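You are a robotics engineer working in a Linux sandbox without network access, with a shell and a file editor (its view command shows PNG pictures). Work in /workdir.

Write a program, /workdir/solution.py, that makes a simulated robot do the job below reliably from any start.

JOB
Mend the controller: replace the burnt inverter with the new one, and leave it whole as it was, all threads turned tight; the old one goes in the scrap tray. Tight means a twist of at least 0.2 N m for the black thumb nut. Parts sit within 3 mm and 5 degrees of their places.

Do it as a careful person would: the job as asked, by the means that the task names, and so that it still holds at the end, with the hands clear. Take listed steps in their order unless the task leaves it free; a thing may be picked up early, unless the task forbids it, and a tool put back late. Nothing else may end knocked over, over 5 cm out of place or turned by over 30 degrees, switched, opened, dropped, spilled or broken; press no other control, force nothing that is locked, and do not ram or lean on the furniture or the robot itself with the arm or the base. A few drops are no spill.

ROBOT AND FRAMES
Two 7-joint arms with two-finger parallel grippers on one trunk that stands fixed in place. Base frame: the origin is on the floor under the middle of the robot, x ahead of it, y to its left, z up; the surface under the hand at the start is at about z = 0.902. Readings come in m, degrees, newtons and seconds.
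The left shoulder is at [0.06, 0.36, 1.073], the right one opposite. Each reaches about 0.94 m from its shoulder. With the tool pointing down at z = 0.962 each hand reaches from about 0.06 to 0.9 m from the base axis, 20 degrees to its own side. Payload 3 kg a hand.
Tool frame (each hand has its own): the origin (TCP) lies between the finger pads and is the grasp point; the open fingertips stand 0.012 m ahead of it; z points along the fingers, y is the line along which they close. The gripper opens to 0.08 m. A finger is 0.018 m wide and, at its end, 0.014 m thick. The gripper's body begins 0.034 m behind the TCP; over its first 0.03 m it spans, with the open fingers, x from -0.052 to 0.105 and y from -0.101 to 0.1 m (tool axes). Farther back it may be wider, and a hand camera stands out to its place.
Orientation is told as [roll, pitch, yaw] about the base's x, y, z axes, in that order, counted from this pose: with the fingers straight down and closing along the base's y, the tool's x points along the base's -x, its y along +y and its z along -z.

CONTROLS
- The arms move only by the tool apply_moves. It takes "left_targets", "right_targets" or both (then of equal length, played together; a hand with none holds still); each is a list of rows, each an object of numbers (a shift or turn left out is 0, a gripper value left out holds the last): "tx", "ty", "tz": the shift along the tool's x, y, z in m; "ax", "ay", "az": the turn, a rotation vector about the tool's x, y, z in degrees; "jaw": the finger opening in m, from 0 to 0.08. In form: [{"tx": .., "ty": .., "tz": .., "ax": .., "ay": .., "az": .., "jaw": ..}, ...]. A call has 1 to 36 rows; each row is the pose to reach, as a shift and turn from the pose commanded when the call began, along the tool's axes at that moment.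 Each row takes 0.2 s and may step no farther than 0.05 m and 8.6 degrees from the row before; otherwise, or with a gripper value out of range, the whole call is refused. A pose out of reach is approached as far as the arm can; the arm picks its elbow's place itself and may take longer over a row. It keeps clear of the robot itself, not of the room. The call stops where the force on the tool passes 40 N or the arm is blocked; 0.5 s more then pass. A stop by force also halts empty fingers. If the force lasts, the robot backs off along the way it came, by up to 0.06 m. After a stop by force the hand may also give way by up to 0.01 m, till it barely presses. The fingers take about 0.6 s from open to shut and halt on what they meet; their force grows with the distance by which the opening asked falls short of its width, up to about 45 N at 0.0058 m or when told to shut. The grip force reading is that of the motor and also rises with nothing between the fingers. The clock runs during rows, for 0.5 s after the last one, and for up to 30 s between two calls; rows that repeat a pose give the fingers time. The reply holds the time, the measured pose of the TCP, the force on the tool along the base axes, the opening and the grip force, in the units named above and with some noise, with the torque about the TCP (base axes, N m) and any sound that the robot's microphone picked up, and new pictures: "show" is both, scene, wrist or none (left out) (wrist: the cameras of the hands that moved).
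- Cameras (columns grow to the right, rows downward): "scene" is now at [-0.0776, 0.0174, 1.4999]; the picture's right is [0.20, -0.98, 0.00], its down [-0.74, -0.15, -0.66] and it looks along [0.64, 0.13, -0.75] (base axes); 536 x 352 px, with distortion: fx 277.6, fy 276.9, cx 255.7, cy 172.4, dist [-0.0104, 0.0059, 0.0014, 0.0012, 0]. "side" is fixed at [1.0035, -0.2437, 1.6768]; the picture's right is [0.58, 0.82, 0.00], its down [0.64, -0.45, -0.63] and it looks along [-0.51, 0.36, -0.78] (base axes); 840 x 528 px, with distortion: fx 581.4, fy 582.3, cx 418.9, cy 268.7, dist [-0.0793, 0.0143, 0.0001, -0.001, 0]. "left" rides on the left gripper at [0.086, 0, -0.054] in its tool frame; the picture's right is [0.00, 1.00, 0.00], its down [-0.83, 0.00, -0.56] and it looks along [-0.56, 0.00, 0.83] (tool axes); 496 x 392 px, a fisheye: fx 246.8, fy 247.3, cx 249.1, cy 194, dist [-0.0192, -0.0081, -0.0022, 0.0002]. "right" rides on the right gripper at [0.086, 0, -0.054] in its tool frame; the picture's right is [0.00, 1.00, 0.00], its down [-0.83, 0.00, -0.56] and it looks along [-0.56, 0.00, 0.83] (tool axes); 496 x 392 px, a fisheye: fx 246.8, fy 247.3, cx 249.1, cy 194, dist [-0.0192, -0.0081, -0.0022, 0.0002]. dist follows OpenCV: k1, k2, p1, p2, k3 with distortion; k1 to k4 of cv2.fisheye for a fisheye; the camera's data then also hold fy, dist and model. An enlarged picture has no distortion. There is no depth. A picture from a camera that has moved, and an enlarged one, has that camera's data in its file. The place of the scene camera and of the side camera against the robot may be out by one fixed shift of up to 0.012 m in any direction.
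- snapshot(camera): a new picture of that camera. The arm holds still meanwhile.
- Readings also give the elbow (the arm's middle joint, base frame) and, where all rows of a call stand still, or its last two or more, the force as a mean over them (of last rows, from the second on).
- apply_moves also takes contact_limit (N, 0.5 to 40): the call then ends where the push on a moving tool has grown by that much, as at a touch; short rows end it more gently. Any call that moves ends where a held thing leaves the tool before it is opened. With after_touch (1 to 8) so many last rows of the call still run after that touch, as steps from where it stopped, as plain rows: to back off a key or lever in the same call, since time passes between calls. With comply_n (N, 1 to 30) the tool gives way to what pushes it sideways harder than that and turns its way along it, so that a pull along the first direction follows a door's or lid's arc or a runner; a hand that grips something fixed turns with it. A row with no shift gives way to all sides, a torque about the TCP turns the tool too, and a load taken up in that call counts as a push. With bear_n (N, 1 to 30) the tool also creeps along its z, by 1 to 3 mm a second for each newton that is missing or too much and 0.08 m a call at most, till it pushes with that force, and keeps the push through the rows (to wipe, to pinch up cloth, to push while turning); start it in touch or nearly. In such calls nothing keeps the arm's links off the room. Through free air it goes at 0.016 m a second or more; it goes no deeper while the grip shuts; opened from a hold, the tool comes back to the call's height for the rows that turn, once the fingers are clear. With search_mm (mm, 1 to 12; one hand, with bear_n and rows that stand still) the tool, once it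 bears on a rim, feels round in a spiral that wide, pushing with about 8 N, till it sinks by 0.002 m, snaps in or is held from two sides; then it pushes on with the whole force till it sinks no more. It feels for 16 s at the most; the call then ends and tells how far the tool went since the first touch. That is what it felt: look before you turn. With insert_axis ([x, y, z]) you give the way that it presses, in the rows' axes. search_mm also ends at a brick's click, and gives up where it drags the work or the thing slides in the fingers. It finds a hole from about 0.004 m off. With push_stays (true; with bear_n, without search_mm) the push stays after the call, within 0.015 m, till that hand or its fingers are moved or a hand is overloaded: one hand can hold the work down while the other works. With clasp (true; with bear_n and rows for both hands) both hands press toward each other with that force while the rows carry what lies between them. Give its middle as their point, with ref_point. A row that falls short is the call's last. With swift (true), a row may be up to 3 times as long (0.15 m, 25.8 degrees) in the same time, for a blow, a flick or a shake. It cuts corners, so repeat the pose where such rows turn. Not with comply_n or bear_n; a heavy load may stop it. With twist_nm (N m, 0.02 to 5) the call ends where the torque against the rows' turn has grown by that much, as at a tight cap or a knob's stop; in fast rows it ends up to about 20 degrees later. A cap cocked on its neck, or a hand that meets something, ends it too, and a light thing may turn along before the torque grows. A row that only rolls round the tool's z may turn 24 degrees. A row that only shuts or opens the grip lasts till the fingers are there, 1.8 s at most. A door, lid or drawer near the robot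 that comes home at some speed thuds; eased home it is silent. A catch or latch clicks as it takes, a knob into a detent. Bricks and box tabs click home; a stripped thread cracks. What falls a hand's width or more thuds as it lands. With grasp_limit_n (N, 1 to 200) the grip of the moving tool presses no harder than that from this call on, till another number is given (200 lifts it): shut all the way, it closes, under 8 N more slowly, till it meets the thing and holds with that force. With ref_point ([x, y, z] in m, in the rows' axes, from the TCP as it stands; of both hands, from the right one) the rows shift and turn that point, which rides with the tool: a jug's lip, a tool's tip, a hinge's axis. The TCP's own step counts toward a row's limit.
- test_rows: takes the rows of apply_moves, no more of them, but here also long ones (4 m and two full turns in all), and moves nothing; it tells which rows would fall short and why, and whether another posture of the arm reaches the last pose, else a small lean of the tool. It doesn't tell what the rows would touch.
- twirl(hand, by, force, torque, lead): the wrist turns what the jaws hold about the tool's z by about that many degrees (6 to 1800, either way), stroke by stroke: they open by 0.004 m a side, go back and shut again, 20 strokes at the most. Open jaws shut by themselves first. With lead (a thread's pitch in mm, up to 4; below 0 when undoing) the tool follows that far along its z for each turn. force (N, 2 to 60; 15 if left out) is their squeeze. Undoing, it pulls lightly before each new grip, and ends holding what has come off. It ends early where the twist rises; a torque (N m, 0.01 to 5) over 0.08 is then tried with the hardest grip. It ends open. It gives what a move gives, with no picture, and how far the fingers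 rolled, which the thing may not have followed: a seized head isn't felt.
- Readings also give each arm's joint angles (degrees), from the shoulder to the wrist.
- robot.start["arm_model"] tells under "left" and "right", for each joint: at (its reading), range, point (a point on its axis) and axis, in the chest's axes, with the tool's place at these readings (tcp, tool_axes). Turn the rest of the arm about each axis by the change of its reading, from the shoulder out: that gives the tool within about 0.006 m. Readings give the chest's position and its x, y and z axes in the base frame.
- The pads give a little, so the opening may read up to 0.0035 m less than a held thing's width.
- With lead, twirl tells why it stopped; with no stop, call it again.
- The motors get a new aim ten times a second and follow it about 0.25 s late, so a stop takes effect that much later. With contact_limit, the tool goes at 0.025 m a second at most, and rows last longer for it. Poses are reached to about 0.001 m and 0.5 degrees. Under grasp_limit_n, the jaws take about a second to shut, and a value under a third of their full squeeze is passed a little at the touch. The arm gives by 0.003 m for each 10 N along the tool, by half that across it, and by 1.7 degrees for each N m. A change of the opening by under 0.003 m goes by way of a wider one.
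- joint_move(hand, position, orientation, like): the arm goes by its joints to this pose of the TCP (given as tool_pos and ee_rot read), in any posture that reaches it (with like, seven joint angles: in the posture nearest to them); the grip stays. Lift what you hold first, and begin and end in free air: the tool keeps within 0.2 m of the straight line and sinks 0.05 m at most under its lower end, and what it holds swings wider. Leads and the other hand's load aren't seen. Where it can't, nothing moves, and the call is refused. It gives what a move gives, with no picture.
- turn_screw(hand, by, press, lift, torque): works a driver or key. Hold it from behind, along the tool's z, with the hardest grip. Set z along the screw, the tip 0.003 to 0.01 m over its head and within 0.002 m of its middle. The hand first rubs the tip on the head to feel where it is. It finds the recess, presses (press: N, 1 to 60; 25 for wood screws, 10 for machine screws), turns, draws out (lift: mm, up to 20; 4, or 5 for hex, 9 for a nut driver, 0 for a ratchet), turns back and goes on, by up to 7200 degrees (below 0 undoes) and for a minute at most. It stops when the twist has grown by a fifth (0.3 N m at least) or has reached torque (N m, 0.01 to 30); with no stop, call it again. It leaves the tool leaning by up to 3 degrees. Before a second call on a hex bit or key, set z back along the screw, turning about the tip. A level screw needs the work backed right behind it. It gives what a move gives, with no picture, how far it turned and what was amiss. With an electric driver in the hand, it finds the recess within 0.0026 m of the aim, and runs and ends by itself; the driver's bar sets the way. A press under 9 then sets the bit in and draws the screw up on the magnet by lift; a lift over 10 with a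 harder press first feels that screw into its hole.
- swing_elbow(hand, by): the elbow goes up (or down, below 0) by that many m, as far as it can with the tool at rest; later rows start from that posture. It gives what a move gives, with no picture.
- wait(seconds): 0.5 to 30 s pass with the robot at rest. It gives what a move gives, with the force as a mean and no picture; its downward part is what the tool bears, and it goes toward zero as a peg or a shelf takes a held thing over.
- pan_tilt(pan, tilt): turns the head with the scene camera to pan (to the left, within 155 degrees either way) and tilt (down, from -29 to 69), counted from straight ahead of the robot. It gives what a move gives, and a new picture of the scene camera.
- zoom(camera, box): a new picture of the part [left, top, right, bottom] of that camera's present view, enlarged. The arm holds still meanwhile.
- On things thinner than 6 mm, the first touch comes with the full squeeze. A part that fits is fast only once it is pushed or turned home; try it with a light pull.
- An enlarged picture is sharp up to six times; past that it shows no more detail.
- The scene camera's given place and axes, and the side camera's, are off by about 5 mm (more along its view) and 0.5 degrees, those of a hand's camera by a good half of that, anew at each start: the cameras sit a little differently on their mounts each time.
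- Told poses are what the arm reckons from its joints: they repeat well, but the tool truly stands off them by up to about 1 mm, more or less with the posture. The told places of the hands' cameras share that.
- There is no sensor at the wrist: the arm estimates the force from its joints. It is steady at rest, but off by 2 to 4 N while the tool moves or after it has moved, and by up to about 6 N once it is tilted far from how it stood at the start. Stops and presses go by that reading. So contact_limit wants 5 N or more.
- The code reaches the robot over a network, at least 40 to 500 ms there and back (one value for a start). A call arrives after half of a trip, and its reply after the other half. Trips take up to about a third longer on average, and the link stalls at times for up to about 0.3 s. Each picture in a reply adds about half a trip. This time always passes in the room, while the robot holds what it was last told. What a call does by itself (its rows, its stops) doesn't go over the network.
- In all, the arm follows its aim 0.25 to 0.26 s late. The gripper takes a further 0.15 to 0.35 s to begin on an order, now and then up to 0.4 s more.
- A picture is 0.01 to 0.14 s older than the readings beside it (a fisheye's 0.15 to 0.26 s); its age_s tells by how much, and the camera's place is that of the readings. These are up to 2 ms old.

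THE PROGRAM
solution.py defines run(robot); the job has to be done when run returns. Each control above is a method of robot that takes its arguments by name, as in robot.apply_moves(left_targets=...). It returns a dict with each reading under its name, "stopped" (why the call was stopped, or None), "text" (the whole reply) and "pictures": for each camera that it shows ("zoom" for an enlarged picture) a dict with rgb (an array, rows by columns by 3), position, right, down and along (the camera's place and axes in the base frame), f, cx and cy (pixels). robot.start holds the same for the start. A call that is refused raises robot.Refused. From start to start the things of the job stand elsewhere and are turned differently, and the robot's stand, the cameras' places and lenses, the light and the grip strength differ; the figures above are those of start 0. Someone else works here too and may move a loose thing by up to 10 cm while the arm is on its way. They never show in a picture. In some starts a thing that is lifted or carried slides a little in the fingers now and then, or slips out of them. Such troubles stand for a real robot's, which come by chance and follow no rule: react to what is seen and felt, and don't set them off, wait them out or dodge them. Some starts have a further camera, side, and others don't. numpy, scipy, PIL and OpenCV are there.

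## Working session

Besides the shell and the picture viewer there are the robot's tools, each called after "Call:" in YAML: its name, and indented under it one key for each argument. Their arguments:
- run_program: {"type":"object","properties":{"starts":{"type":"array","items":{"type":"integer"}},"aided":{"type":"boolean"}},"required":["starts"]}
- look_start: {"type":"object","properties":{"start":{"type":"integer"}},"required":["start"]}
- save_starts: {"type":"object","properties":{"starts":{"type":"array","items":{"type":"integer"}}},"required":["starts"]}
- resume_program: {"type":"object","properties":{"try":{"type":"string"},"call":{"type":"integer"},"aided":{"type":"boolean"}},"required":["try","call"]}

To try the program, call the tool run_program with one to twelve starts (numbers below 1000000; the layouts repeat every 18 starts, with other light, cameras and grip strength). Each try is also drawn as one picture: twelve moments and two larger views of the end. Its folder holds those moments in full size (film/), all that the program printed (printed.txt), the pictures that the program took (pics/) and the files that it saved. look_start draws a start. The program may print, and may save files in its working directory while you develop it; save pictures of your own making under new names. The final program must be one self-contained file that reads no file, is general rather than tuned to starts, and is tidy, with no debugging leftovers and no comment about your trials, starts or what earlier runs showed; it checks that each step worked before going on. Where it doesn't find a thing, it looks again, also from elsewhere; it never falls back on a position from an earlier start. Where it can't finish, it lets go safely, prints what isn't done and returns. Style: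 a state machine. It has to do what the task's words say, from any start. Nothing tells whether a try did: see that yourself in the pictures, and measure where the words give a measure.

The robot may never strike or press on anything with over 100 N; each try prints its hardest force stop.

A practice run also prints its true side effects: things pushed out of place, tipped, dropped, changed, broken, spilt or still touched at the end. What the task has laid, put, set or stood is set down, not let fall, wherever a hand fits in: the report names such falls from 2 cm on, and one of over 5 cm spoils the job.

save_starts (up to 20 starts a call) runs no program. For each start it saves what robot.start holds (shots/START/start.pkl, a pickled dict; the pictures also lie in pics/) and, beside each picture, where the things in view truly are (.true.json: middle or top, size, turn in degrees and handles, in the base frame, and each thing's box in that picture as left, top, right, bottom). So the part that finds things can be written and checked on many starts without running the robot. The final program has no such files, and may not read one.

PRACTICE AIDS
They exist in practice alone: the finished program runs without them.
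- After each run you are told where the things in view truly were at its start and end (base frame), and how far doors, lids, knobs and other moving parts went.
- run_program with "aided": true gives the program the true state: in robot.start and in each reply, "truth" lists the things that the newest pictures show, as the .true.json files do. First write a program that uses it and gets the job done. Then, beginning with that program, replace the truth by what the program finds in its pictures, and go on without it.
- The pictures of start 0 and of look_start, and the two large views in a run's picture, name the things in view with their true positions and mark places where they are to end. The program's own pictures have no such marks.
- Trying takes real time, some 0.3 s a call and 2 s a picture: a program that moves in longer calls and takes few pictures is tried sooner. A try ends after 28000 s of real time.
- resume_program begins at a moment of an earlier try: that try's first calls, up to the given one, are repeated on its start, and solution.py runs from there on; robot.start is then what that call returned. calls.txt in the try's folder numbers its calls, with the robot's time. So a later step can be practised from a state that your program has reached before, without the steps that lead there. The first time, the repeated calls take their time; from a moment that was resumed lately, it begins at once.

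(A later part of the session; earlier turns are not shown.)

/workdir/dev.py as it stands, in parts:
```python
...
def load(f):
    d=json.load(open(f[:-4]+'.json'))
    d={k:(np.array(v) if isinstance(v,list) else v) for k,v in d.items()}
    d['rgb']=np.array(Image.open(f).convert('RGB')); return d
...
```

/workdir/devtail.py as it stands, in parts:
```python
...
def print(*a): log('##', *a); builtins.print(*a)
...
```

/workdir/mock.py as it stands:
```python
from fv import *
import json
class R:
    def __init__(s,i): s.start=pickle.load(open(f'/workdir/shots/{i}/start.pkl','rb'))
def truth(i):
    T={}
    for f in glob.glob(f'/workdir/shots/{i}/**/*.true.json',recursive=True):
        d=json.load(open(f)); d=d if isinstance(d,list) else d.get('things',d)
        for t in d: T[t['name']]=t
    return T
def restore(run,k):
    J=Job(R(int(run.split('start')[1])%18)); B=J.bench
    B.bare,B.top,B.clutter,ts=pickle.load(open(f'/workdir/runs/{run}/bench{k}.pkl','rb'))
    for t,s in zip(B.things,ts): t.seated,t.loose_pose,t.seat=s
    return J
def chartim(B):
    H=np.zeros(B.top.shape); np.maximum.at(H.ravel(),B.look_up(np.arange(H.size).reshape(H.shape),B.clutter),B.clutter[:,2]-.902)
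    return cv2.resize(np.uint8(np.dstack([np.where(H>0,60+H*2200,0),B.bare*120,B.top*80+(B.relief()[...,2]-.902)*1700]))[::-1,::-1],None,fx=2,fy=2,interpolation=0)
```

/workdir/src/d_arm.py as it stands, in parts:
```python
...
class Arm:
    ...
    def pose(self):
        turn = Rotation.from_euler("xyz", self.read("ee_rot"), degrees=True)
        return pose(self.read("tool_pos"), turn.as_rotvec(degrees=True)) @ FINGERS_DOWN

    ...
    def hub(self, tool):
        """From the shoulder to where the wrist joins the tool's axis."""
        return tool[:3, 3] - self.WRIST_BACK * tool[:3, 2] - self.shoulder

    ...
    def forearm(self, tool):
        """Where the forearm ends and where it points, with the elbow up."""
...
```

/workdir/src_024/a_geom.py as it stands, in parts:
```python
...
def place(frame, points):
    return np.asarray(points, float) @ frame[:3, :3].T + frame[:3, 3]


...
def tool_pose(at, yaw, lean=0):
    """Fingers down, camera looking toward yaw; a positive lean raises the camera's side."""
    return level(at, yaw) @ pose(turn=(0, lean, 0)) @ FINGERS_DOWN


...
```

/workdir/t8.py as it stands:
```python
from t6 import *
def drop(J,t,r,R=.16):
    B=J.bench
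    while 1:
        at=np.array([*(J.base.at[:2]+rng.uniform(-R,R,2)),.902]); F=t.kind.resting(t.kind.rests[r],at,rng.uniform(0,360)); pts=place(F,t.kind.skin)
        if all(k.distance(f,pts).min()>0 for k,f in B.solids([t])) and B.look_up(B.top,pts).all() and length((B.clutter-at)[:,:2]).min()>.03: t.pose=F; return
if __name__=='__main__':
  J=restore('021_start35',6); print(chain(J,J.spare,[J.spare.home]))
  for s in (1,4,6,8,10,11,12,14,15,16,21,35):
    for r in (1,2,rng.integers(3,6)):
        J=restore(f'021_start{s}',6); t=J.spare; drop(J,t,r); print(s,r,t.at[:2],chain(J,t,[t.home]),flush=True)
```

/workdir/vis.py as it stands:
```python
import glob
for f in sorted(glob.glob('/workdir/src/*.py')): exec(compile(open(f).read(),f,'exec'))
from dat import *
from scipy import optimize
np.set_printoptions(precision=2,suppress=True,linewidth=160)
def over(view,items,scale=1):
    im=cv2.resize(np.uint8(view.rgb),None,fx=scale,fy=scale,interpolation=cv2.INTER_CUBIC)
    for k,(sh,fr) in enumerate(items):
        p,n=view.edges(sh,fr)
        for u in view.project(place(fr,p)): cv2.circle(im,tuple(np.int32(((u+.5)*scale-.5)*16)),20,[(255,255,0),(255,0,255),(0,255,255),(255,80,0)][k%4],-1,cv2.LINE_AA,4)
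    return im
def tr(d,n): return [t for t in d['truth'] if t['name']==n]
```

Call:
run_program:
  starts: [109,110,120,124,125,108]

```text
start 109: the program ran to its end; ended at 1138 s after 534 calls; force stops 0; side effects: none; picture: runs/029_start109/film.png
truly, at the start (base frame, m): motor controller base middle [0.672, 0.001, 0.95], turned -125.0 degrees; inverter middle [0.74, 0.14, 0.923], turned -100.0 degrees; blue controller cover middle [0.672, 0.001, 0.953], turned -125.0 degrees; black thumb nut middle [0.706, 0.05, 0.987], turned -125.0 degrees; black thumb nut middle [0.638, -0.048, 0.987], turned -125.0 degrees; scrap top [0.71, -0.215, 0.906], turned -90.0 degrees; spares holder middle [0.7, 0.19, 0.909], turned -90.0 degrees; scrap tray middle [0.71, -0.215, 0.919], turned -90.0 degrees; parts scale middle [0.698, -0.45, 0.911], turned -90.0 degrees; parts scale tare button middle [0.612, -0.505, 0.921], slid to -0.0 (shut 0.0, open 0.002)
truly, at the end (base frame, m): motor controller base middle [0.677, -0.003, 0.95], turned -121.0 degrees; inverter middle [0.667, -0.02, 0.949], turned -122.0 degrees; blue controller cover middle [0.678, -0.003, 0.953], turned -121.0 degrees; black thumb nut middle [0.708, 0.048, 0.987], turned -43.0 degrees; black thumb nut middle [0.646, -0.054, 0.987], turned -8.0 degrees; burnt inverter middle [0.711, -0.194, 0.927], turned -120.0 degrees; scrap top [0.71, -0.215, 0.906], turned -90.0 degrees; parts scale tare button middle [0.612, -0.505, 0.921], slid to -0.0 (shut 0.0, open 0.002); parts scale middle [0.698, -0.45, 0.911], turned -90.0 degrees; scrap tray middle [0.71, -0.215, 0.919], turned -90.0 degrees; spares holder middle [0.7, 0.19, 0.909], turned -90.0 degrees
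truly, parts that move: parts scale tare button slides from 0 (shut) to 2 (open) mm: -0 at the start, -0 to -0 on the way, -0 at the end; left rework bench drawer slides from 0 (shut) to 415 (open) mm: 0 at the start, 0 to 0 on the way, 0 at the end
The controller is mended.

start 110: the program ran to its end; ended at 1608 s after 659 calls; force stops 0; side effects: none; picture: runs/029_start110/film.png
truly, at the start (base frame, m): motor controller base middle [0.643, 0.003, 0.95], turned -79.0 degrees; inverter middle [0.822, -0.002, 0.923], turned -25.0 degrees; blue controller cover middle [0.643, 0.003, 0.953], turned -79.0 degrees; black thumb nut middle [0.631, 0.062, 0.987], turned -79.0 degrees; black thumb nut middle [0.654, -0.056, 0.987], turned -79.0 degrees; scrap top [0.71, -0.215, 0.906], turned -90.0 degrees; scrap tray middle [0.71, -0.215, 0.919], turned -90.0 degrees; spares holder middle [0.7, 0.19, 0.909], turned -90.0 degrees; parts scale middle [0.698, -0.45, 0.911], turned -90.0 degrees; parts scale tare button middle [0.612, -0.505, 0.921], slid to -0.0 (shut 0.0, open 0.002); safety goggles middle [0.898, 0.15, 0.939], turned -70.0 degrees
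truly, at the end (base frame, m): motor controller base middle [0.632, 0.005, 0.95], turned -74.0 degrees; inverter middle [0.627, 0.025, 0.95], turned -73.0 degrees; inverter middle [0.638, -0.014, 0.949], turned -74.0 degrees; blue controller cover middle [0.633, 0.005, 0.953], turned -74.0 degrees; black thumb nut middle [0.616, 0.063, 0.987], turned 64.0 degrees; black thumb nut middle [0.649, -0.052, 0.987], turned 93.0 degrees; burnt inverter middle [0.71, -0.195, 0.927], turned -89.0 degrees; scrap top [0.71, -0.215, 0.906], turned -90.0 degrees; parts scale tare button middle [0.612, -0.505, 0.921], slid to -0.0 (shut 0.0, open 0.002); parts scale middle [0.698, -0.45, 0.911], turned -90.0 degrees; scrap tray middle [0.71, -0.215, 0.919], turned -90.0 degrees; spares holder middle [0.7, 0.19, 0.909], turned -90.0 degrees
truly, parts that move: parts scale tare button slides from 0 (shut) to 2 (open) mm: -0 at the start, -0 to -0 on the way, -0 at the end; left rework bench drawer slides from 0 (shut) to 415 (open) mm: 0 at the start, 0 to 0 on the way, 0 at the end
plug the new inverter in: the right hand met something on its way down
plug the new inverter in: the right hand met something on its way down
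plug the new inverter in: the right hand met something on its way down
The controller is mended.

start 120: the program ran to its end; ended at 1052 s after 528 calls; force stops 0; side effects: none; picture: runs/029_start120/film.png
truly, at the start (base frame, m): motor controller base middle [0.664, 0.041, 0.95], turned -91.0 degrees; inverter middle [0.83, -0.005, 0.923], turned -65.0 degrees; blue controller cover middle [0.664, 0.041, 0.953], turned -91.0 degrees; black thumb nut middle [0.665, 0.101, 0.987], turned -91.0 degrees; black thumb nut middle [0.663, -0.019, 0.987], turned -91.0 degrees; scrap top [0.715, -0.134, 0.906], turned 0.0 degrees; scrap tray middle [0.715, -0.134, 0.919], turned 0.0 degrees; parts scale middle [0.698, -0.45, 0.911], turned -90.0 degrees; parts scale tare button middle [0.612, -0.505, 0.921], slid to -0.0 (shut 0.0, open 0.002); spares holder middle [0.7, 0.19, 0.909], turned -90.0 degrees; pliers middle [0.942, -0.105, 0.91], turned -60.0 degrees
truly, at the end (base frame, m): motor controller base middle [0.664, 0.041, 0.95], turned -91.0 degrees; inverter middle [0.664, 0.021, 0.949], turned -91.0 degrees; blue controller cover middle [0.665, 0.042, 0.953], turned -91.0 degrees; black thumb nut middle [0.665, 0.101, 0.987], turned 69.0 degrees; black thumb nut middle [0.663, -0.019, 0.987], turned 87.0 degrees; burnt inverter middle [0.715, -0.132, 0.927], turned -90.0 degrees; scrap top [0.715, -0.134, 0.906], turned 0.0 degrees; parts scale tare button middle [0.612, -0.505, 0.921], slid to -0.0 (shut 0.0, open 0.002); parts scale middle [0.698, -0.45, 0.911], turned -90.0 degrees; spares holder middle [0.7, 0.19, 0.909], turned -90.0 degrees; scrap tray middle [0.715, -0.134, 0.919], turned 0.0 degrees
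truly, parts that move: parts scale tare button slides from 0 (shut) to 2 (open) mm: -0 at the start, -0 to -0 on the way, -0 at the end; left rework bench drawer slides from 0 (shut) to 415 (open) mm: 0 at the start, 0 to 0 on the way, 0 at the end
The controller is mended.

start 124: the program ran to its end; ended at 1059 s after 521 calls; force stops 0; side effects: none; picture: runs/029_start124/film.png
truly, at the start (base frame, m): motor controller base middle [0.651, 0.136, 0.95], turned -109.0 degrees; inverter middle [0.841, 0.101, 0.923], turned 118.0 degrees; blue controller cover middle [0.651, 0.136, 0.953], turned -109.0 degrees; black thumb nut middle [0.67, 0.192, 0.987], turned -109.0 degrees; black thumb nut middle [0.631, 0.079, 0.987], turned -109.0 degrees; scrap top [0.71, -0.115, 0.906], turned -90.0 degrees; scrap tray middle [0.71, -0.115, 0.919], turned -90.0 degrees; parts scale middle [0.698, -0.35, 0.911], turned -90.0 degrees; parts scale tare button middle [0.612, -0.405, 0.921], slid to -0.0 (shut 0.0, open 0.002); spares holder middle [0.7, 0.29, 0.909], turned -90.0 degrees
truly, at the end (base frame, m): motor controller base middle [0.649, 0.136, 0.95], turned -110.0 degrees; inverter middle [0.643, 0.118, 0.949], turned -110.0 degrees; blue controller cover middle [0.649, 0.137, 0.953], turned -110.0 degrees; black thumb nut middle [0.67, 0.193, 0.987], turned 10.0 degrees; black thumb nut middle [0.629, 0.08, 0.987], turned 1.0 degrees; burnt inverter middle [0.711, -0.093, 0.927], turned -120.0 degrees; scrap top [0.71, -0.115, 0.906], turned -90.0 degrees; parts scale tare button middle [0.612, -0.405, 0.921], slid to -0.0 (shut 0.0, open 0.002); parts scale middle [0.698, -0.35, 0.911], turned -90.0 degrees; spares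 holder middle [0.7, 0.29, 0.909], turned -90.0 degrees
truly, parts that move: parts scale tare button slides from 0 (shut) to 2 (open) mm: -0 at the start, -0 to -0 on the way, -0 at the end; left rework bench drawer slides from 0 (shut) to 415 (open) mm: 0 at the start, 0 to 0 on the way, 0 at the end
The controller is mended.

start 125: the program ran to its end; ended at 1425 s after 619 calls; force stops 0; side effects: none; picture: runs/029_start125/film.png
truly, at the start (base frame, m): motor controller base middle [0.652, 0.008, 0.95], turned -49.0 degrees; inverter middle [0.632, 0.197, 0.91], turned -46.0 degrees; blue controller cover middle [0.652, 0.008, 0.953], turned -49.0 degrees; black thumb nut middle [0.612, 0.053, 0.987], turned -49.0 degrees; black thumb nut middle [0.691, -0.037, 0.987], turned -49.0 degrees; scrap top [0.71, -0.215, 0.906], turned -90.0 degrees; spares holder middle [0.7, 0.19, 0.909], turned -90.0 degrees; scrap tray middle [0.71, -0.215, 0.919], turned -90.0 degrees; safety goggles middle [0.898, 0.15, 0.939], turned -70.0 degrees; parts scale middle [0.698, -0.45, 0.911], turned -90.0 degrees; parts scale tare button middle [0.612, -0.505, 0.921], slid to -0.0 (shut 0.0, open 0.002); pliers middle [0.942, -0.105, 0.91], turned -60.0 degrees
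truly, at the end (base frame, m): motor controller base middle [0.646, -0.005, 0.95], turned -45.0 degrees; inverter middle [0.66, -0.019, 0.949], turned -46.0 degrees; blue controller cover middle [0.646, -0.005, 0.953], turned -46.0 degrees; black thumb nut middle [0.604, 0.038, 0.987], turned -28.0 degrees; black thumb nut middle [0.688, -0.048, 0.987], turned -24.0 degrees; burnt inverter middle [0.71, -0.194, 0.927], turned -60.0 degrees; scrap top [0.71, -0.215, 0.906], turned -90.0 degrees; parts scale tare button middle [0.612, -0.505, 0.921], slid to -0.0 (shut 0.0, open 0.002); parts scale middle [0.698, -0.45, 0.911], turned -90.0 degrees; scrap tray middle [0.71, -0.215, 0.919], turned -90.0 degrees; spares holder middle [0.7, 0.19, 0.909], turned -90.0 degrees
truly, parts that move: parts scale tare button slides from 0 (shut) to 2 (open) mm: -0 at the start, -0 to -0 on the way, -0 at the end; left rework bench drawer slides from 0 (shut) to 415 (open) mm: 0 at the start, 0 to 0 on the way, 0 at the end
The controller is mended.

start 108: the program ran to its end; ended at 1072 s after 544 calls; force stops 0; side effects: none; picture: runs/029_start108/film.png
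truly, at the start (base frame, m): motor controller base middle [0.6, 0.05, 0.95], turned -98.0 degrees; inverter middle [0.696, 0.091, 0.923], turned -119.0 degrees; blue controller cover middle [0.6, 0.05, 0.953], turned -98.0 degrees; black thumb nut middle [0.608, 0.11, 0.987], turned -98.0 degrees; black thumb nut middle [0.592, -0.009, 0.987], turned -98.0 degrees; scrap top [0.707, -0.143, 0.906], turned 160.0 degrees; spares holder middle [0.7, 0.19, 0.909], turned -90.0 degrees; scrap tray middle [0.707, -0.143, 0.919], turned 160.0 degrees; parts scale middle [0.698, -0.45, 0.911], turned -90.0 degrees; parts scale tare button middle [0.612, -0.505, 0.921], slid to -0.0 (shut 0.0, open 0.002); safety goggles middle [0.898, 0.15, 0.939], turned -70.0 degrees; left rework bench drawer middle [0.696, -0.071, 0.778], slid to 0.0 (shut 0.0, open 0.415)
truly, at the end (base frame, m): motor controller base middle [0.601, 0.05, 0.95], turned -99.0 degrees; inverter middle [0.598, 0.03, 0.949], turned -99.0 degrees; blue controller cover middle [0.602, 0.05, 0.953], turned -99.0 degrees; black thumb nut middle [0.61, 0.109, 0.987], turned 42.0 degrees; black thumb nut middle [0.592, -0.009, 0.987], turned 15.0 degrees; burnt inverter middle [0.707, -0.142, 0.927], turned -89.0 degrees; scrap top [0.707, -0.143, 0.906], turned 160.0 degrees; parts scale tare button middle [0.612, -0.505, 0.921], slid to -0.0 (shut 0.0, open 0.002); parts scale middle [0.698, -0.45, 0.911], turned -90.0 degrees; spares holder middle [0.7, 0.19, 0.909], turned -90.0 degrees; scrap tray middle [0.707, -0.143, 0.919], turned 160.0 degrees
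truly, parts that move: parts scale tare button slides from 0 (shut) to 2 (open) mm: -0 at the start, -0 to -0 on the way, -0 at the end; left rework bench drawer slides from 0 (shut) to 415 (open) mm: 0 at the start, 0 to 0 on the way, 0 at the end
take the nuts off: the thumb nut slipped out of the fingers
The controller is mended.
```

```bash
cd /workdir && cp -r src src_029 && grep -n "STATE\|##" runs/029_start110/log.txt; cat lg.sh; ./lg.sh 029_start110 560 1150 | cut -c1-170 | head -120
```

```text
1:   0.0 STATE find the things cpu 0
33:  87.5 STATE bring the controller within reach cpu 27
34:  87.5 STATE take the nuts off cpu 27
110: 376.4 STATE take the cover off cpu 36
129: 422.0 STATE pull the burnt inverter cpu 39
159: 512.7 STATE put the burnt inverter in the scrap tray cpu 46
177: 546.5 STATE plug the new inverter in cpu 50
197: 630.9 ## plug the new inverter in: the right hand met something on its way down
233: 733.9 STATE plug the new inverter in cpu 87
241: 769.9 ## plug the new inverter in: the right hand met something on its way down
277: 868.9 STATE plug the new inverter in cpu 114
285: 904.5 ## plug the new inverter in: the right hand met something on its way down
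321:1003.2 STATE plug the new inverter in cpu 140
369:1148.8 STATE put the cover on cpu 214
400:1222.7 STATE do the nuts up tight cpu 220
503:1599.5 STATE put the controller back cpu 235
505:1607.9 ## The controller is mended.
#!/bin/bash
# lg.sh run t0 t1 [extra exclude regex]
awk -v a=$2 -v b=$3 '$1>=a && $1<=b' /workdir/runs/$1/log.txt | grep -v -E "travel|calib|settle|changed by as much${4:+|$4}" | sed -E -e 's/q\[[^]]*\]//' -e 's/ +/ /g' | cut -c1-140
 561.8 fit#48 BASE n7 v2 (642.5 2.1 900.1 y100.5 t0.0) like 0.70 
 561.8 fit#49 BASE n1 v2 (642.5 2.1 900.1 y100.5 t0.0) like 0.70 
 570.3 lower l (631.6 60.4 971.2 y-169.4 t0.3) w20.6 F[0.2 0.3 0.6]
 582.9 let_go l (612.4 60.9 1023.1 y-169.3 t0.1) w20.9 F[-0.2 0.5 -0.7]
 586.9 fit#50 BASE n7 v2 (630.0 4.5 900.0 y107.1 t0.0) like 0.67 
 586.9 fit#51 BASE n1 v2 (630.0 4.5 900.0 y107.1 t0.0) like 0.67 
 612.3 fit#52 MODULE n7 v2 (823.0 -1.9 923.3 y154.8 t0.0) like 0.58 
 612.3 fit#53 MODULE n1 v2 (823.1 -1.9 923.2 y154.9 t0.3) like 0.59 
 612.3 label same True
 630.9 stop: stopped in row 25 (right hand): the arm was blocked (forearm on something outside); the co
 630.9 ## plug the new inverter in: the right hand met something on its way down
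 635.2 let_go r (783.6 13.8 1037.7 y154.4 t60.3) w63.5 F[-0.3 -0.7 0. ]
 667.5 fit#54 COVER n7 v2 (851.0 -251.9 928.0 y60.0 t0.2) like 0.76 
 667.5 fit#55 COVER n1 v2 (851.0 -251.9 928.1 y60.0 t0.4) like 0.77 
 679.4 fit#56 BASE n7 v2 (630.5 3.1 900.4 y107.0 t0.0) like 0.64 
 679.4 fit#57 BASE n1 v2 (630.5 3.1 900.4 y107.0 t0.0) like 0.64 
 692.3 fit#58 MODULE n7 v2 (822.5 -2.2 922.8 y154.5 t0.0) like 0.64 
 692.3 fit#59 MODULE n1 v2 (822.4 -2.2 923.3 y154.5 t1.8) like 0.66 
 703.4 fit#60 NUT n7 v2 (590.8 198.2 908.4 y29.9 t0.1) like 0.68 
 703.4 fit#61 NUT n1 v2 (590.8 198.2 908.4 y29.9 t0.1) like 0.68 
 713.2 fit#62 NUT n7 v2 (590.6 -169.3 908.3 y-178.7 t0.3) like 0.67 
 713.2 fit#63 NUT n1 v2 (590.6 -169.3 908.3 y-178.7 t0.3) like 0.67 
 719.3 fit#64 TRAY n7 v2 (710.6 -215.5 918.1 y89.8 t0.0) like 0.70 
 729.7 fit#65 HOLDER n7 v2 (700.6 189.1 908.1 y89.9 t0.0) like 0.71 
 733.9 STATE plug the new inverter in cpu 87
 752.1 fit#66 MODULE n7 v2 (822.8 -1.8 923.4 y154.9 t0.0) like 0.61 
 752.1 fit#67 MODULE n1 v2 (822.8 -1.8 923.4 y154.9 t0.0) like 0.61 
 752.1 label same True
 769.9 ## plug the new inverter in: the right hand met something on its way down
 774.4 let_go r (802.6 8.9 1027.3 y154.9 t50.3) w64.1 F[ 1.2 -0.7 0.7]
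 804.4 fit#68 COVER n7 v2 (851.2 -251.7 928.3 y60.0 t0.2) like 0.75 
 804.4 fit#69 COVER n1 v2 (851.1 -251.8 928.3 y59.9 t0.4) like 0.79 
 815.8 fit#70 BASE n7 v2 (630.5 3.0 900.0 y107.2 t0.0) like 0.71 
 815.8 fit#71 BASE n1 v2 (630.5 3.0 900.0 y107.2 t0.0) like 0.71 
 828.3 fit#72 MODULE n7 v2 (822.7 -2.0 922.4 y154.4 t0.0) like 0.63 
 828.3 fit#73 MODULE n1 v2 (822.9 -1.7 922.5 y154.5 t2.3) like 0.67 
 839.0 fit#74 NUT n7 v2 (590.8 198.3 907.8 y30.8 t0.1) like 0.58 
 839.0 fit#75 NUT n1 v2 (590.5 198.3 908.1 y29.8 t3.7) like 0.60 
 848.7 fit#76 NUT n7 v2 (590.5 -169.5 909.4 y-178.9 t0.3) like 0.77 
 848.7 fit#77 NUT n1 v2 (590.5 -169.5 909.4 y-178.9 t0.3) like 0.77 
 854.5 fit#78 TRAY n7 v2 (710.7 -215.7 918.4 y89.8 t0.0) like 0.77 
 865.0 fit#79 HOLDER n7 v2 (700.0 189.1 908.4 y89.8 t0.0) like 0.67 
 868.9 STATE plug the new inverter in cpu 114
 885.6 fit#80 MODULE n7 v2 (823.0 -1.8 922.8 y154.9 t0.0) like 0.57 
 885.6 fit#81 MODULE n1 v2 (823.1 -1.8 922.8 y155.0 t0.3) like 0.58 
 885.6 label same True
 904.5 stop: stopped in row 25 (right hand): the arm was blocked (forearm on something outside); the co
 904.5 ## plug the new inverter in: the right hand met something on its way down
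 908.9 let_go r (796.0 14.3 1034.6 y155.0 t60.3) w64.1 F[1. 0.4 1.2]
 939.3 fit#82 COVER n7 v2 (850.8 -251.4 928.9 y60.0 t0.2) like 0.74 
 939.3 fit#83 COVER n1 v2 (850.9 -251.7 928.7 y59.7 t0.7) like 0.79 
 950.6 fit#84 BASE n7 v2 (630.7 3.2 899.6 y107.0 t0.0) like 0.68 
 950.6 fit#85 BASE n1 v2 (630.7 3.2 899.6 y107.0 t0.0) like 0.68 
 962.9 fit#86 MODULE n7 v2 (822.8 -1.9 922.5 y154.4 t0.0) like 0.65 
 962.9 fit#87 MODULE n1 v2 (822.7 -1.9 922.7 y154.6 t2.1) like 0.66 
 973.5 fit#88 NUT n7 v2 (590.9 198.4 908.3 y30.2 t0.1) like 0.75 
 973.5 fit#89 NUT n1 v2 (590.9 198.4 908.3 y30.2 t0.1) like 0.75 
 982.9 fit#90 NUT n7 v2 (590.7 -169.4 908.7 y179.8 t0.3) like 0.68 
 982.9 fit#91 NUT n1 v2 (590.7 -169.4 908.7 y179.8 t0.3) like 0.68 
 989.1 fit#92 TRAY n7 v2 (710.2 -215.6 918.1 y89.9 t0.0) like 0.61 
 999.3 fit#93 HOLDER n7 v2 (700.2 189.2 909.1 y89.7 t0.0) like 0.68 
1003.2 STATE plug the new inverter in cpu 140
1040.6 fit#94 MODULE n7 v2 (822.6 -1.8 923.3 y154.6 t0.0) like 0.56 
1040.6 fit#95 MODULE n1 v2 (822.6 -1.8 923.3 y154.6 t0.0) like 0.56 
1040.6 label same True
1058.7 lower r (819.8 -7.6 941.5 y64.4 t30.2) w29.0 F[2. 1.2 0. ]
1064.4 seize r (819.8 -8.4 941.5 y64.6 t30.1) w15.4 F[0.9 0.9 0. ]
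1070.8 fit#96 MODULE n6 v1 (3.5 0.2 19.2 y91.6 t149.5) like 0.57 
1070.8 load True [ 3.53 0.16 19.18] (560.7 -100.7 1032.9 y179.9 t0.9) 
1077.0 lower r (559.7 -106.0 948.4 y90.2 t30.6) w15.4 F[ 1.4 0.7 -0.6]
1080.1 touch True r (559.8 -106.5 941.2 y90.2 t30.6) w15.4 F[ 0.7 -0.7 -0.1] dz 3.9
1084.7 let_go r (559.8 -116.4 1032.4 y90.2 t30.5) w28.4 F[0.7 0.3 1.2]
1095.2 fit#97 MODULE n7 v2 (561.2 -99.6 922.2 y-179.8 t0.1) like 0.61 
1095.2 fit#98 MODULE n1 v2 (561.3 -99.7 922.0 y-180.0 t0.3) like 0.62 
1095.2 label same True
1104.5 lower l (561.7 -99.7 941.3 y-0.0 t0.2) w51.0 F[0.2 0.7 0.3]
1109.2 seize l (561.2 -99.8 941.3 y-0.0 t0.2) w37.4 F[0.5 0.7 0.2]
1118.3 fit#99 BASE n7 v2 (631.6 3.5 900.4 y107.0 t0.0) like 0.63 
1118.3 fit#100 BASE n1 v2 (631.6 3.2 900.2 y107.0 t0.4) like 0.63 
1121.4 elbow left [0.2609, 0.278, 1.317] [12.3, 28.2, 26.6, 83.6, -12.9, 71.3, -33.2]
1122.8 fit#101 MODULE n6 v1 (0.2 0.1 19.1 y177.8 t179.3) like 0.66 
1122.8 load True [ 0.23 0.06 19.06] (637.8 -15.9 1033.4 y107.1 t0.8) 
1129.3 lower l (638.1 -16.0 980.5 y-73.0 t0.7) w37.4 F[-0.5 0. 0.8]
1129.3 fit#102 MODULE n6 v1 (0.2 0.0 18.9 y133.8 t179.4) like 0.64 
1129.3 load True [ 0.24 0.05 18.94] (638.1 -16.0 961.6 y107.2 t0.4) 
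1138.9 >> heard: snap
1138.9 touch False l (637.8 -15.2 967.2 y-72.9 t0.5) w37.4 F[-2.2 4.7 19.2] dz 10.0
1143.4 let_go l (636.7 -15.4 1013.7 y-73.0 t0.5) w50.2 F[-0.5 -0.3 0.4]
1148.8 fit#103 MODULE n7 v2 (637.7 -15.3 947.3 y106.8 t0.0) like 0.58 
1148.8 fit#104 MODULE n1 v2 (637.4 -15.0 947.5 y106.7 t1.0) like 0.59 
1148.8 fit#105 BASE n7 v2 (631.8 3.4 900.0 y106.9 t0.0) like 0.76 
1148.8 fit#106 BASE n1 v2 (631.8 3.4 900.0 y106.9 t0.0) like 0.76 
1148.8 STATE put the cover on cpu 214
```

View /workdir/runs/029_start110/film.png

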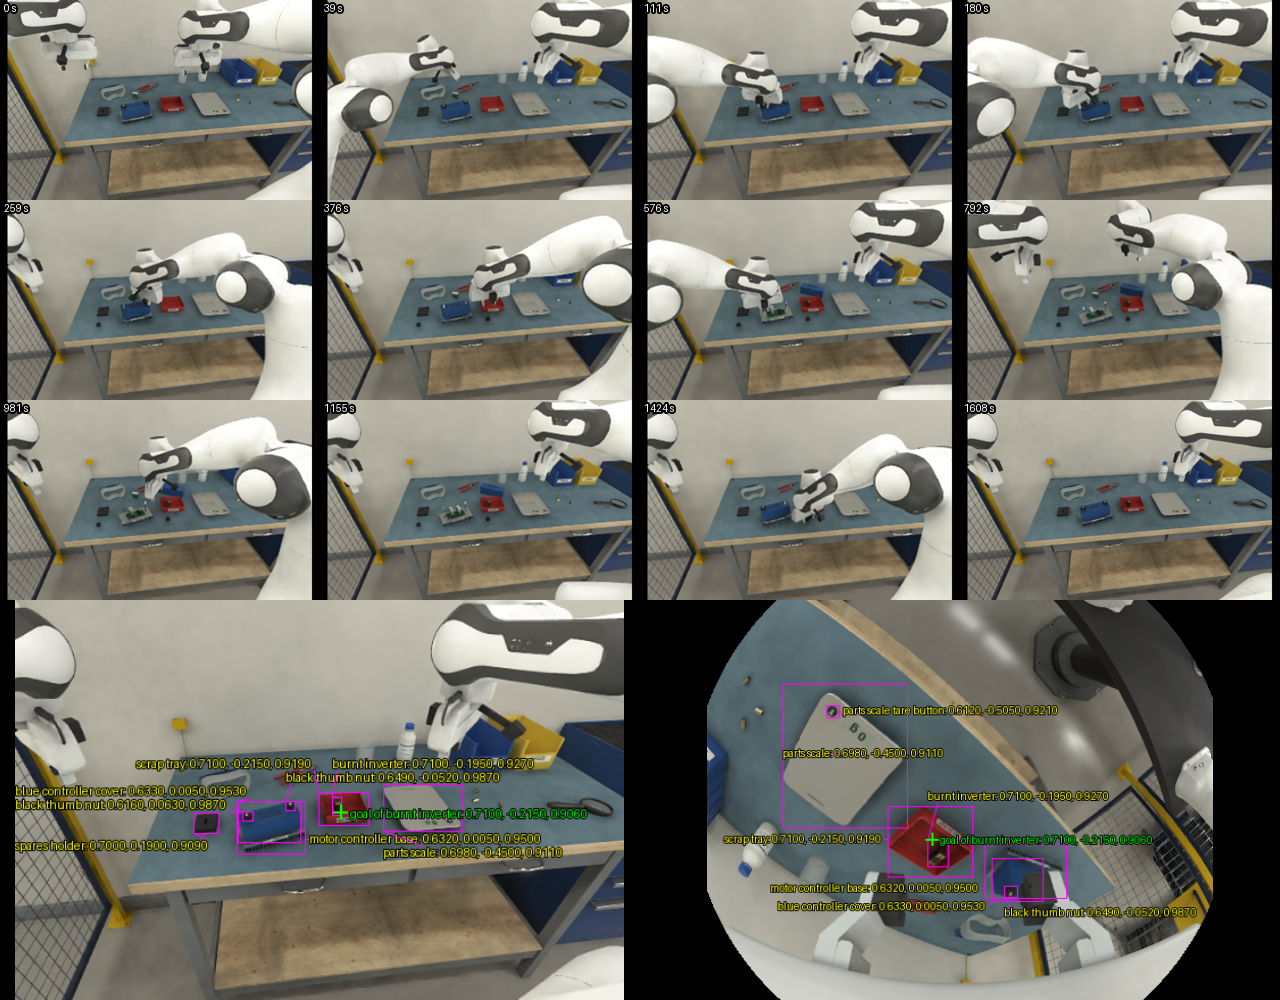

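```bash
cd /workdir && awk '$1>=610 && $1<=640 || $1>=750 && $1<=776 || $1>=884 && $1<=910' runs/029_start110/log.txt | cut -c1-200; grep -n "blocked" runs/029_start110/calls.txt | cut -c1-600 | head; ls runs/029_start110 | head -30; cat t12.py t11.py fv.py
```

```text
 610.1   travel r (875.0 -33.9 1057.2 y154.7 t60.0) q[ 23  54  10  54 -73  53 -91] w50.5 F[ 0.6 -0.4  0.9]
 612.3   travel r (812.9 2.2 1036.4 y154.7 t60.0) q[ 27  45   9  70 -76  54 -80] w50.5 F[ 0.3 -0.4  1.3]
 612.3    fit#52 MODULE n7 v2 (823.0 -1.9 923.3 y154.8 t0.0) like 0.58 
 612.3    fit#53 MODULE n1 v2 (823.1 -1.9 923.2 y154.9 t0.3) like 0.59 
 612.3   label same True
 624.2   travel r (798.2 9.5 1037.1 y155.2 t60.0) q[ 28  43   9  73 -77  54 -78] w50.5 F[0.  0.  2.3]
 630.9    stop: stopped in row 25 (right hand): the arm was blocked (forearm on something outside); the co
 630.9 ## plug the new inverter in: the right hand met something on its way down
 635.2   let_go r (783.6 13.8 1037.7 y154.4 t60.3) q[ 29  41   8  77 -77  54 -76] w63.5 F[-0.3 -0.7  0. ]
 752.1   travel r (817.0 0.0 1026.2 y154.5 t49.8) q[ 25  47  11  65 -64  54 -90] w80.0 F[1.2 0.6 1.5]
 752.1    fit#66 MODULE n7 v2 (822.8 -1.8 923.4 y154.9 t0.0) like 0.61 
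 752.1    fit#67 MODULE n1 v2 (822.8 -1.8 923.4 y154.9 t0.0) like 0.61 
 752.1   label same True
 764.9   travel r (803.3 7.0 1027.1 y155.0 t49.8) q[ 26  45  11  69 -64  54 -89] w51.0 F[ 1.1 -0.1 -0.1]
 769.9    stop: stopped in row 21 (right hand): the force on the tool changed by as much as was asked; the
 769.9 ## plug the new inverter in: the right hand met something on its way down
 774.4   let_go r (802.6 8.9 1027.3 y154.9 t50.3) q[ 26  45  10  69 -64  53 -88] w64.1 F[ 1.2 -0.7  0.7]
 885.6   travel r (813.3 1.7 1036.7 y154.3 t60.1) q[ 29  45   6  70 -74  54 -80] w80.0 F[ 0.2 -0.7  1.7]
 885.6    fit#80 MODULE n7 v2 (823.0 -1.8 922.8 y154.9 t0.0) like 0.57 
 885.6    fit#81 MODULE n1 v2 (823.1 -1.8 922.8 y155.0 t0.3) like 0.58 
 885.6   label same True
 898.8   travel r (798.3 10.9 1037.1 y154.8 t60.0) q[ 30  43   6  73 -75  54 -79] w51.0 F[ 0.8 -1.1  2. ]
 904.5    stop: stopped in row 25 (right hand): the arm was blocked (forearm on something outside); the co
 904.5 ## plug the new inverter in: the right hand met something on its way down
 908.9   let_go r (796.0 14.3 1034.6 y155.0 t60.3) q[ 31  43   5  73 -75  53 -78] w64.1 F[1.  0.4 1.2]
bench0.pkl
bench1.pkl
bench2.pkl
bench3.pkl
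bench4.pkl
bench5.pkl
bench6.pkl
bench7.pkl
bench8.pkl
bench9.pkl
calls.txt
film
film.png
fits.pkl
log.txt
pics
printed.txt
solution.py
from t11 import *
from multiprocessing import Pool
def chain2(J,t,goals):
    out=[]; t0=time.time()
    def sh(goal): out.append('shift%s'%((goal-J.base.pose)[:2,3]*1000).round()); J.base.pose=goal
    J.shift_controller=sh
    for k in range(8):
        p,d=J.plan_take(t,J.arms,goals(),())
        if not p:
            n=len(out); J.make_room(t)
            if len(out)==n: out.append('-')
            continue
        L=lambda F:np.degrees(np.arccos(-(F@p.grip.frame)[2,2]))
        out.append('%s w%.0f %.0f>%.0f t%.0f'%(p.arm.name[0],p.grip.width*1000,L(t.pose),L(p.goal),np.degrees(np.arccos(np.clip(p.goal[2,2],-1,1)))))
        if d: break
        t.pose=p.goal
    else: out.append('FAIL')
    return ' | '.join(out)+'  %.0fs'%(time.time()-t0)
def one(r):
    J=restore(r,6); o=[]
    for f in (np.eye(4),HALF_TURN):
        J=restore(r,6); J.spare.pose=J.spare.pose@f; o.append(chain2(J,J.spare,lambda:[J.spare.home]))
    return '%2d %s'%(int(r.split('start')[1])%18,'  //  '.join(o))
RUNS={int(f.split('/')[1].split('start')[1])%18:f.split('/')[1] for f in sorted(glob.glob('runs/02[014]*/bench6.pkl'))}
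if __name__=='__main__':
  with Pool(2) as p:
    for l in p.imap(one,[RUNS[k] for k in sorted(RUNS)]): print(l,flush=True)
from t8 import *
import t8
def why(J,t):
    B=J.bench; c=collections.Counter(); P=Planner(B,t,[])
    for arm,g in itertools.product(J.arms,t.kind.grips):
        if P.strain(arm,g,t.pose)==np.inf: continue
        tool=t.pose@g.frame; h=hand_shape(round(opening_for(g)/MM)); w=[]
        if place(tool,h.corners)[:,2].min()<.903: w.append('bench')
        for o in B.things:
            if o.known and o is not t and h.distance(tool,place(o.pose,o.kind.skin)).min()<.003: w.append(o.name[:5])
        if h.distance(tool,B.clutter).min()<.003: w.append('clut')
        c['+'.join(w) or 'OK']+=1
    return dict(c.most_common(4)),c['OK']
if __name__=='__main__':
  for s,w,r in [(s,w,r) for s in (4,6) for w,r in (('m',1),('m',3),('m',5),('n',0),('n',1),('n',5))]+[(35,'m',1)]:
    t8.rng=np.random.default_rng(s*10+r)
    J=restore(f'021_start{s}',6 if w=='m' else 8); t=J.spare if w=='m' else J.nuts[0]; drop(J,t,r,.13)
    print(s,w,r,(place(inverse(J.base.pose),t.at)*1000)[:2].round(),why(J,t))
from vis import *
_c={}
def fits(run):
    if run not in _c: _c[run]=pickle.load(open(f'/workdir/runs/{run}/fits.pkl','rb'))
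    return _c[run]
def getfit(run,i):
    F=fits(run)[i]; vs=[]
    for pic,jpg,frame,bl,mat in F['views']:
        p=dict(pic,rgb=cv2.imdecode(jpg,1))
        vs.append(View(p,frame,[(globals()[n] if isinstance(n,str) else hand_shape(n),f) for n,f in bl],mat))
    return globals()[F['kind']],F,vs
def ps(F):
    t,y=tilt_and_yaw(F); return '(%.1f %.1f %.1f y%.1f t%.1f)'%(*F[:3,3]*1000,y,length(t))
if __name__=='__main__':
    import sys
    w=int(sys.argv[1]); ims=[]
    for a in sys.argv[2:]:
        if 'start' in a: run=a; continue
        items=[]
        for i in a.split(','):
            k,F,vs=getfit(run,int(i)); items.append((k,F['result'][0]))
        ims+=[over(v,items) for v in vs]
    sheet(ims,min(len(ims),1400//w),w)
```

```bash
cd /workdir && cat > t14.py <<'E'
from mock import *
import sys
def loadall(f):
    o=[]; h=open(f,'rb')
    while True:
        try: o.append(pickle.load(h))
        except EOFError: return o
J=restore('029_start110',6); B=J.bench
B.bare,B.top,B.clutter,ts=loadall('runs/029_start110/bench6.pkl')[1]
for t,s in zip(B.things,ts): t.seated,t.loose_pose,t.seat=s
arm=J.arms[1]; M=arm.link.readings['arm_model']['right']
def fk(q):
    T=np.eye(4); P=[];A=[]
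    for i in range(7):
        p=np.array(M['point'][i]); a=np.array(M['axis'][i])
        P.append(place(T,p)); A.append(T[:3,:3]@a)
        T=T@pose(p)@pose(turn=a*(q[i]-M['at'][i]))@pose(-p)
    c=np.array(arm.link.readings['chest position'])
    return np.array(P)+c,np.array(A),place(T,M['tcp'])+c
np.set_printoptions(precision=3,suppress=True)
print(M['point'],M['axis'],M['at'])
for q,at,yaw,lean,fin in (([28,43,9,73,-77,54,-78],(.7982,.0095,1.0371),155,60,(.8136,.0025,.932)),([26,45,11,69,-64,54,-89],(.8033,.007,1.0271),155,50,(.807,.005,.943))):
    P,A,t=fk(q); d=np.array(fin)-t
    print('tcp',t); print(P[3:]+d); print(A[3:])
    tool=tool_pose(fin,yaw,lean); print('model',arm.forearm(tool), arm.shoulder+arm.hub(tool))
    print('studs',place(J.base.pose,[(.06,0,.096),(-.06,0,.096)]))
E
export OMP_NUM_THREADS=1; python t14.py
```

```text
[[0.06, -0.36, 0.0], [0.06, -0.36, 0.0], [-0.0938, -0.3771, 0.2755], [-0.0237, -0.3603, 0.3157], [0.3601, -0.2816, 0.2879], [0.3601, -0.2816, 0.2879], [0.4465, -0.2649, 0.1809]] [[0.0, 0.0, 1.0], [-0.1107, 0.9939, 0.0], [-0.4867, -0.0542, 0.8719], [-0.2043, 0.9775, -0.0533], [0.9431, 0.182, -0.2783], [-0.1895, 0.9819, -0.0002], [0.0002, -0.0001, -1.0]] [6.36, -29.32, 6.25, 135.36, 3.17, 73.83, 10.95]
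tcp [0.797 0.015 1.039]
[[ 0.314 -0.232  1.142]
 [ 0.623 -0.007  1.05 ]
 [ 0.623 -0.007  1.05 ]
 [ 0.734  0.038  0.982]]
[[-0.565  0.818  0.107]
 [ 0.716  0.55  -0.43 ]
 [-0.527  0.022 -0.849]
 [ 0.791 -0.352 -0.5  ]]
model (array([ 0.634, -0.002,  1.068]), array([ 0.73 ,  0.455, -0.51 ])) [0.651 0.078 1.036]
studs [[ 0.613  0.06   0.997]
 [ 0.648 -0.054  0.997]]
tcp [0.798 0.016 1.027]
[[ 0.315 -0.233  1.156]
 [ 0.629 -0.01   1.079]
 [ 0.629 -0.01   1.079]
 [ 0.738  0.036  1.008]]
[[-0.552  0.823  0.135]
 [ 0.732  0.555 -0.395]
 [-0.601  0.254 -0.758]
 [ 0.69  -0.314 -0.652]]
model (array([ 0.637, -0.011,  1.089]), array([ 0.746,  0.452, -0.489])) [0.663 0.072 1.076]
studs [[ 0.613  0.06   0.997]
 [ 0.648 -0.054  0.997]]
```

```bash
cd /workdir && ls runs/029_start110/film && python -c "
import cv2,glob,numpy as np
f=sorted(glob.glob('runs/029_start110/film/*.png'))
ims=[cv2.imread(x) for x in f]; print([i.shape for i in ims])
ims=[cv2.resize(ims[i],(700,438)) for i in (2,4,8,10)]
cv2.imwrite('v/m.png',np.vstack([np.hstack(ims[:2]),np.hstack(ims[2:])]))"
```

```text
00_0s.png
01_39s.png
02_111s.png
03_180s.png
04_259s.png
05_376s.png
06_576s.png
07_792s.png
08_981s.png
09_1155s.png
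10_1424s.png
11_1608s.png
[(400, 640, 3), (400, 640, 3), (400, 640, 3), (400, 640, 3), (400, 640, 3), (400, 640, 3), (400, 640, 3), (400, 640, 3), (400, 640, 3), (400, 640, 3), (400, 640, 3), (400, 640, 3)]
```

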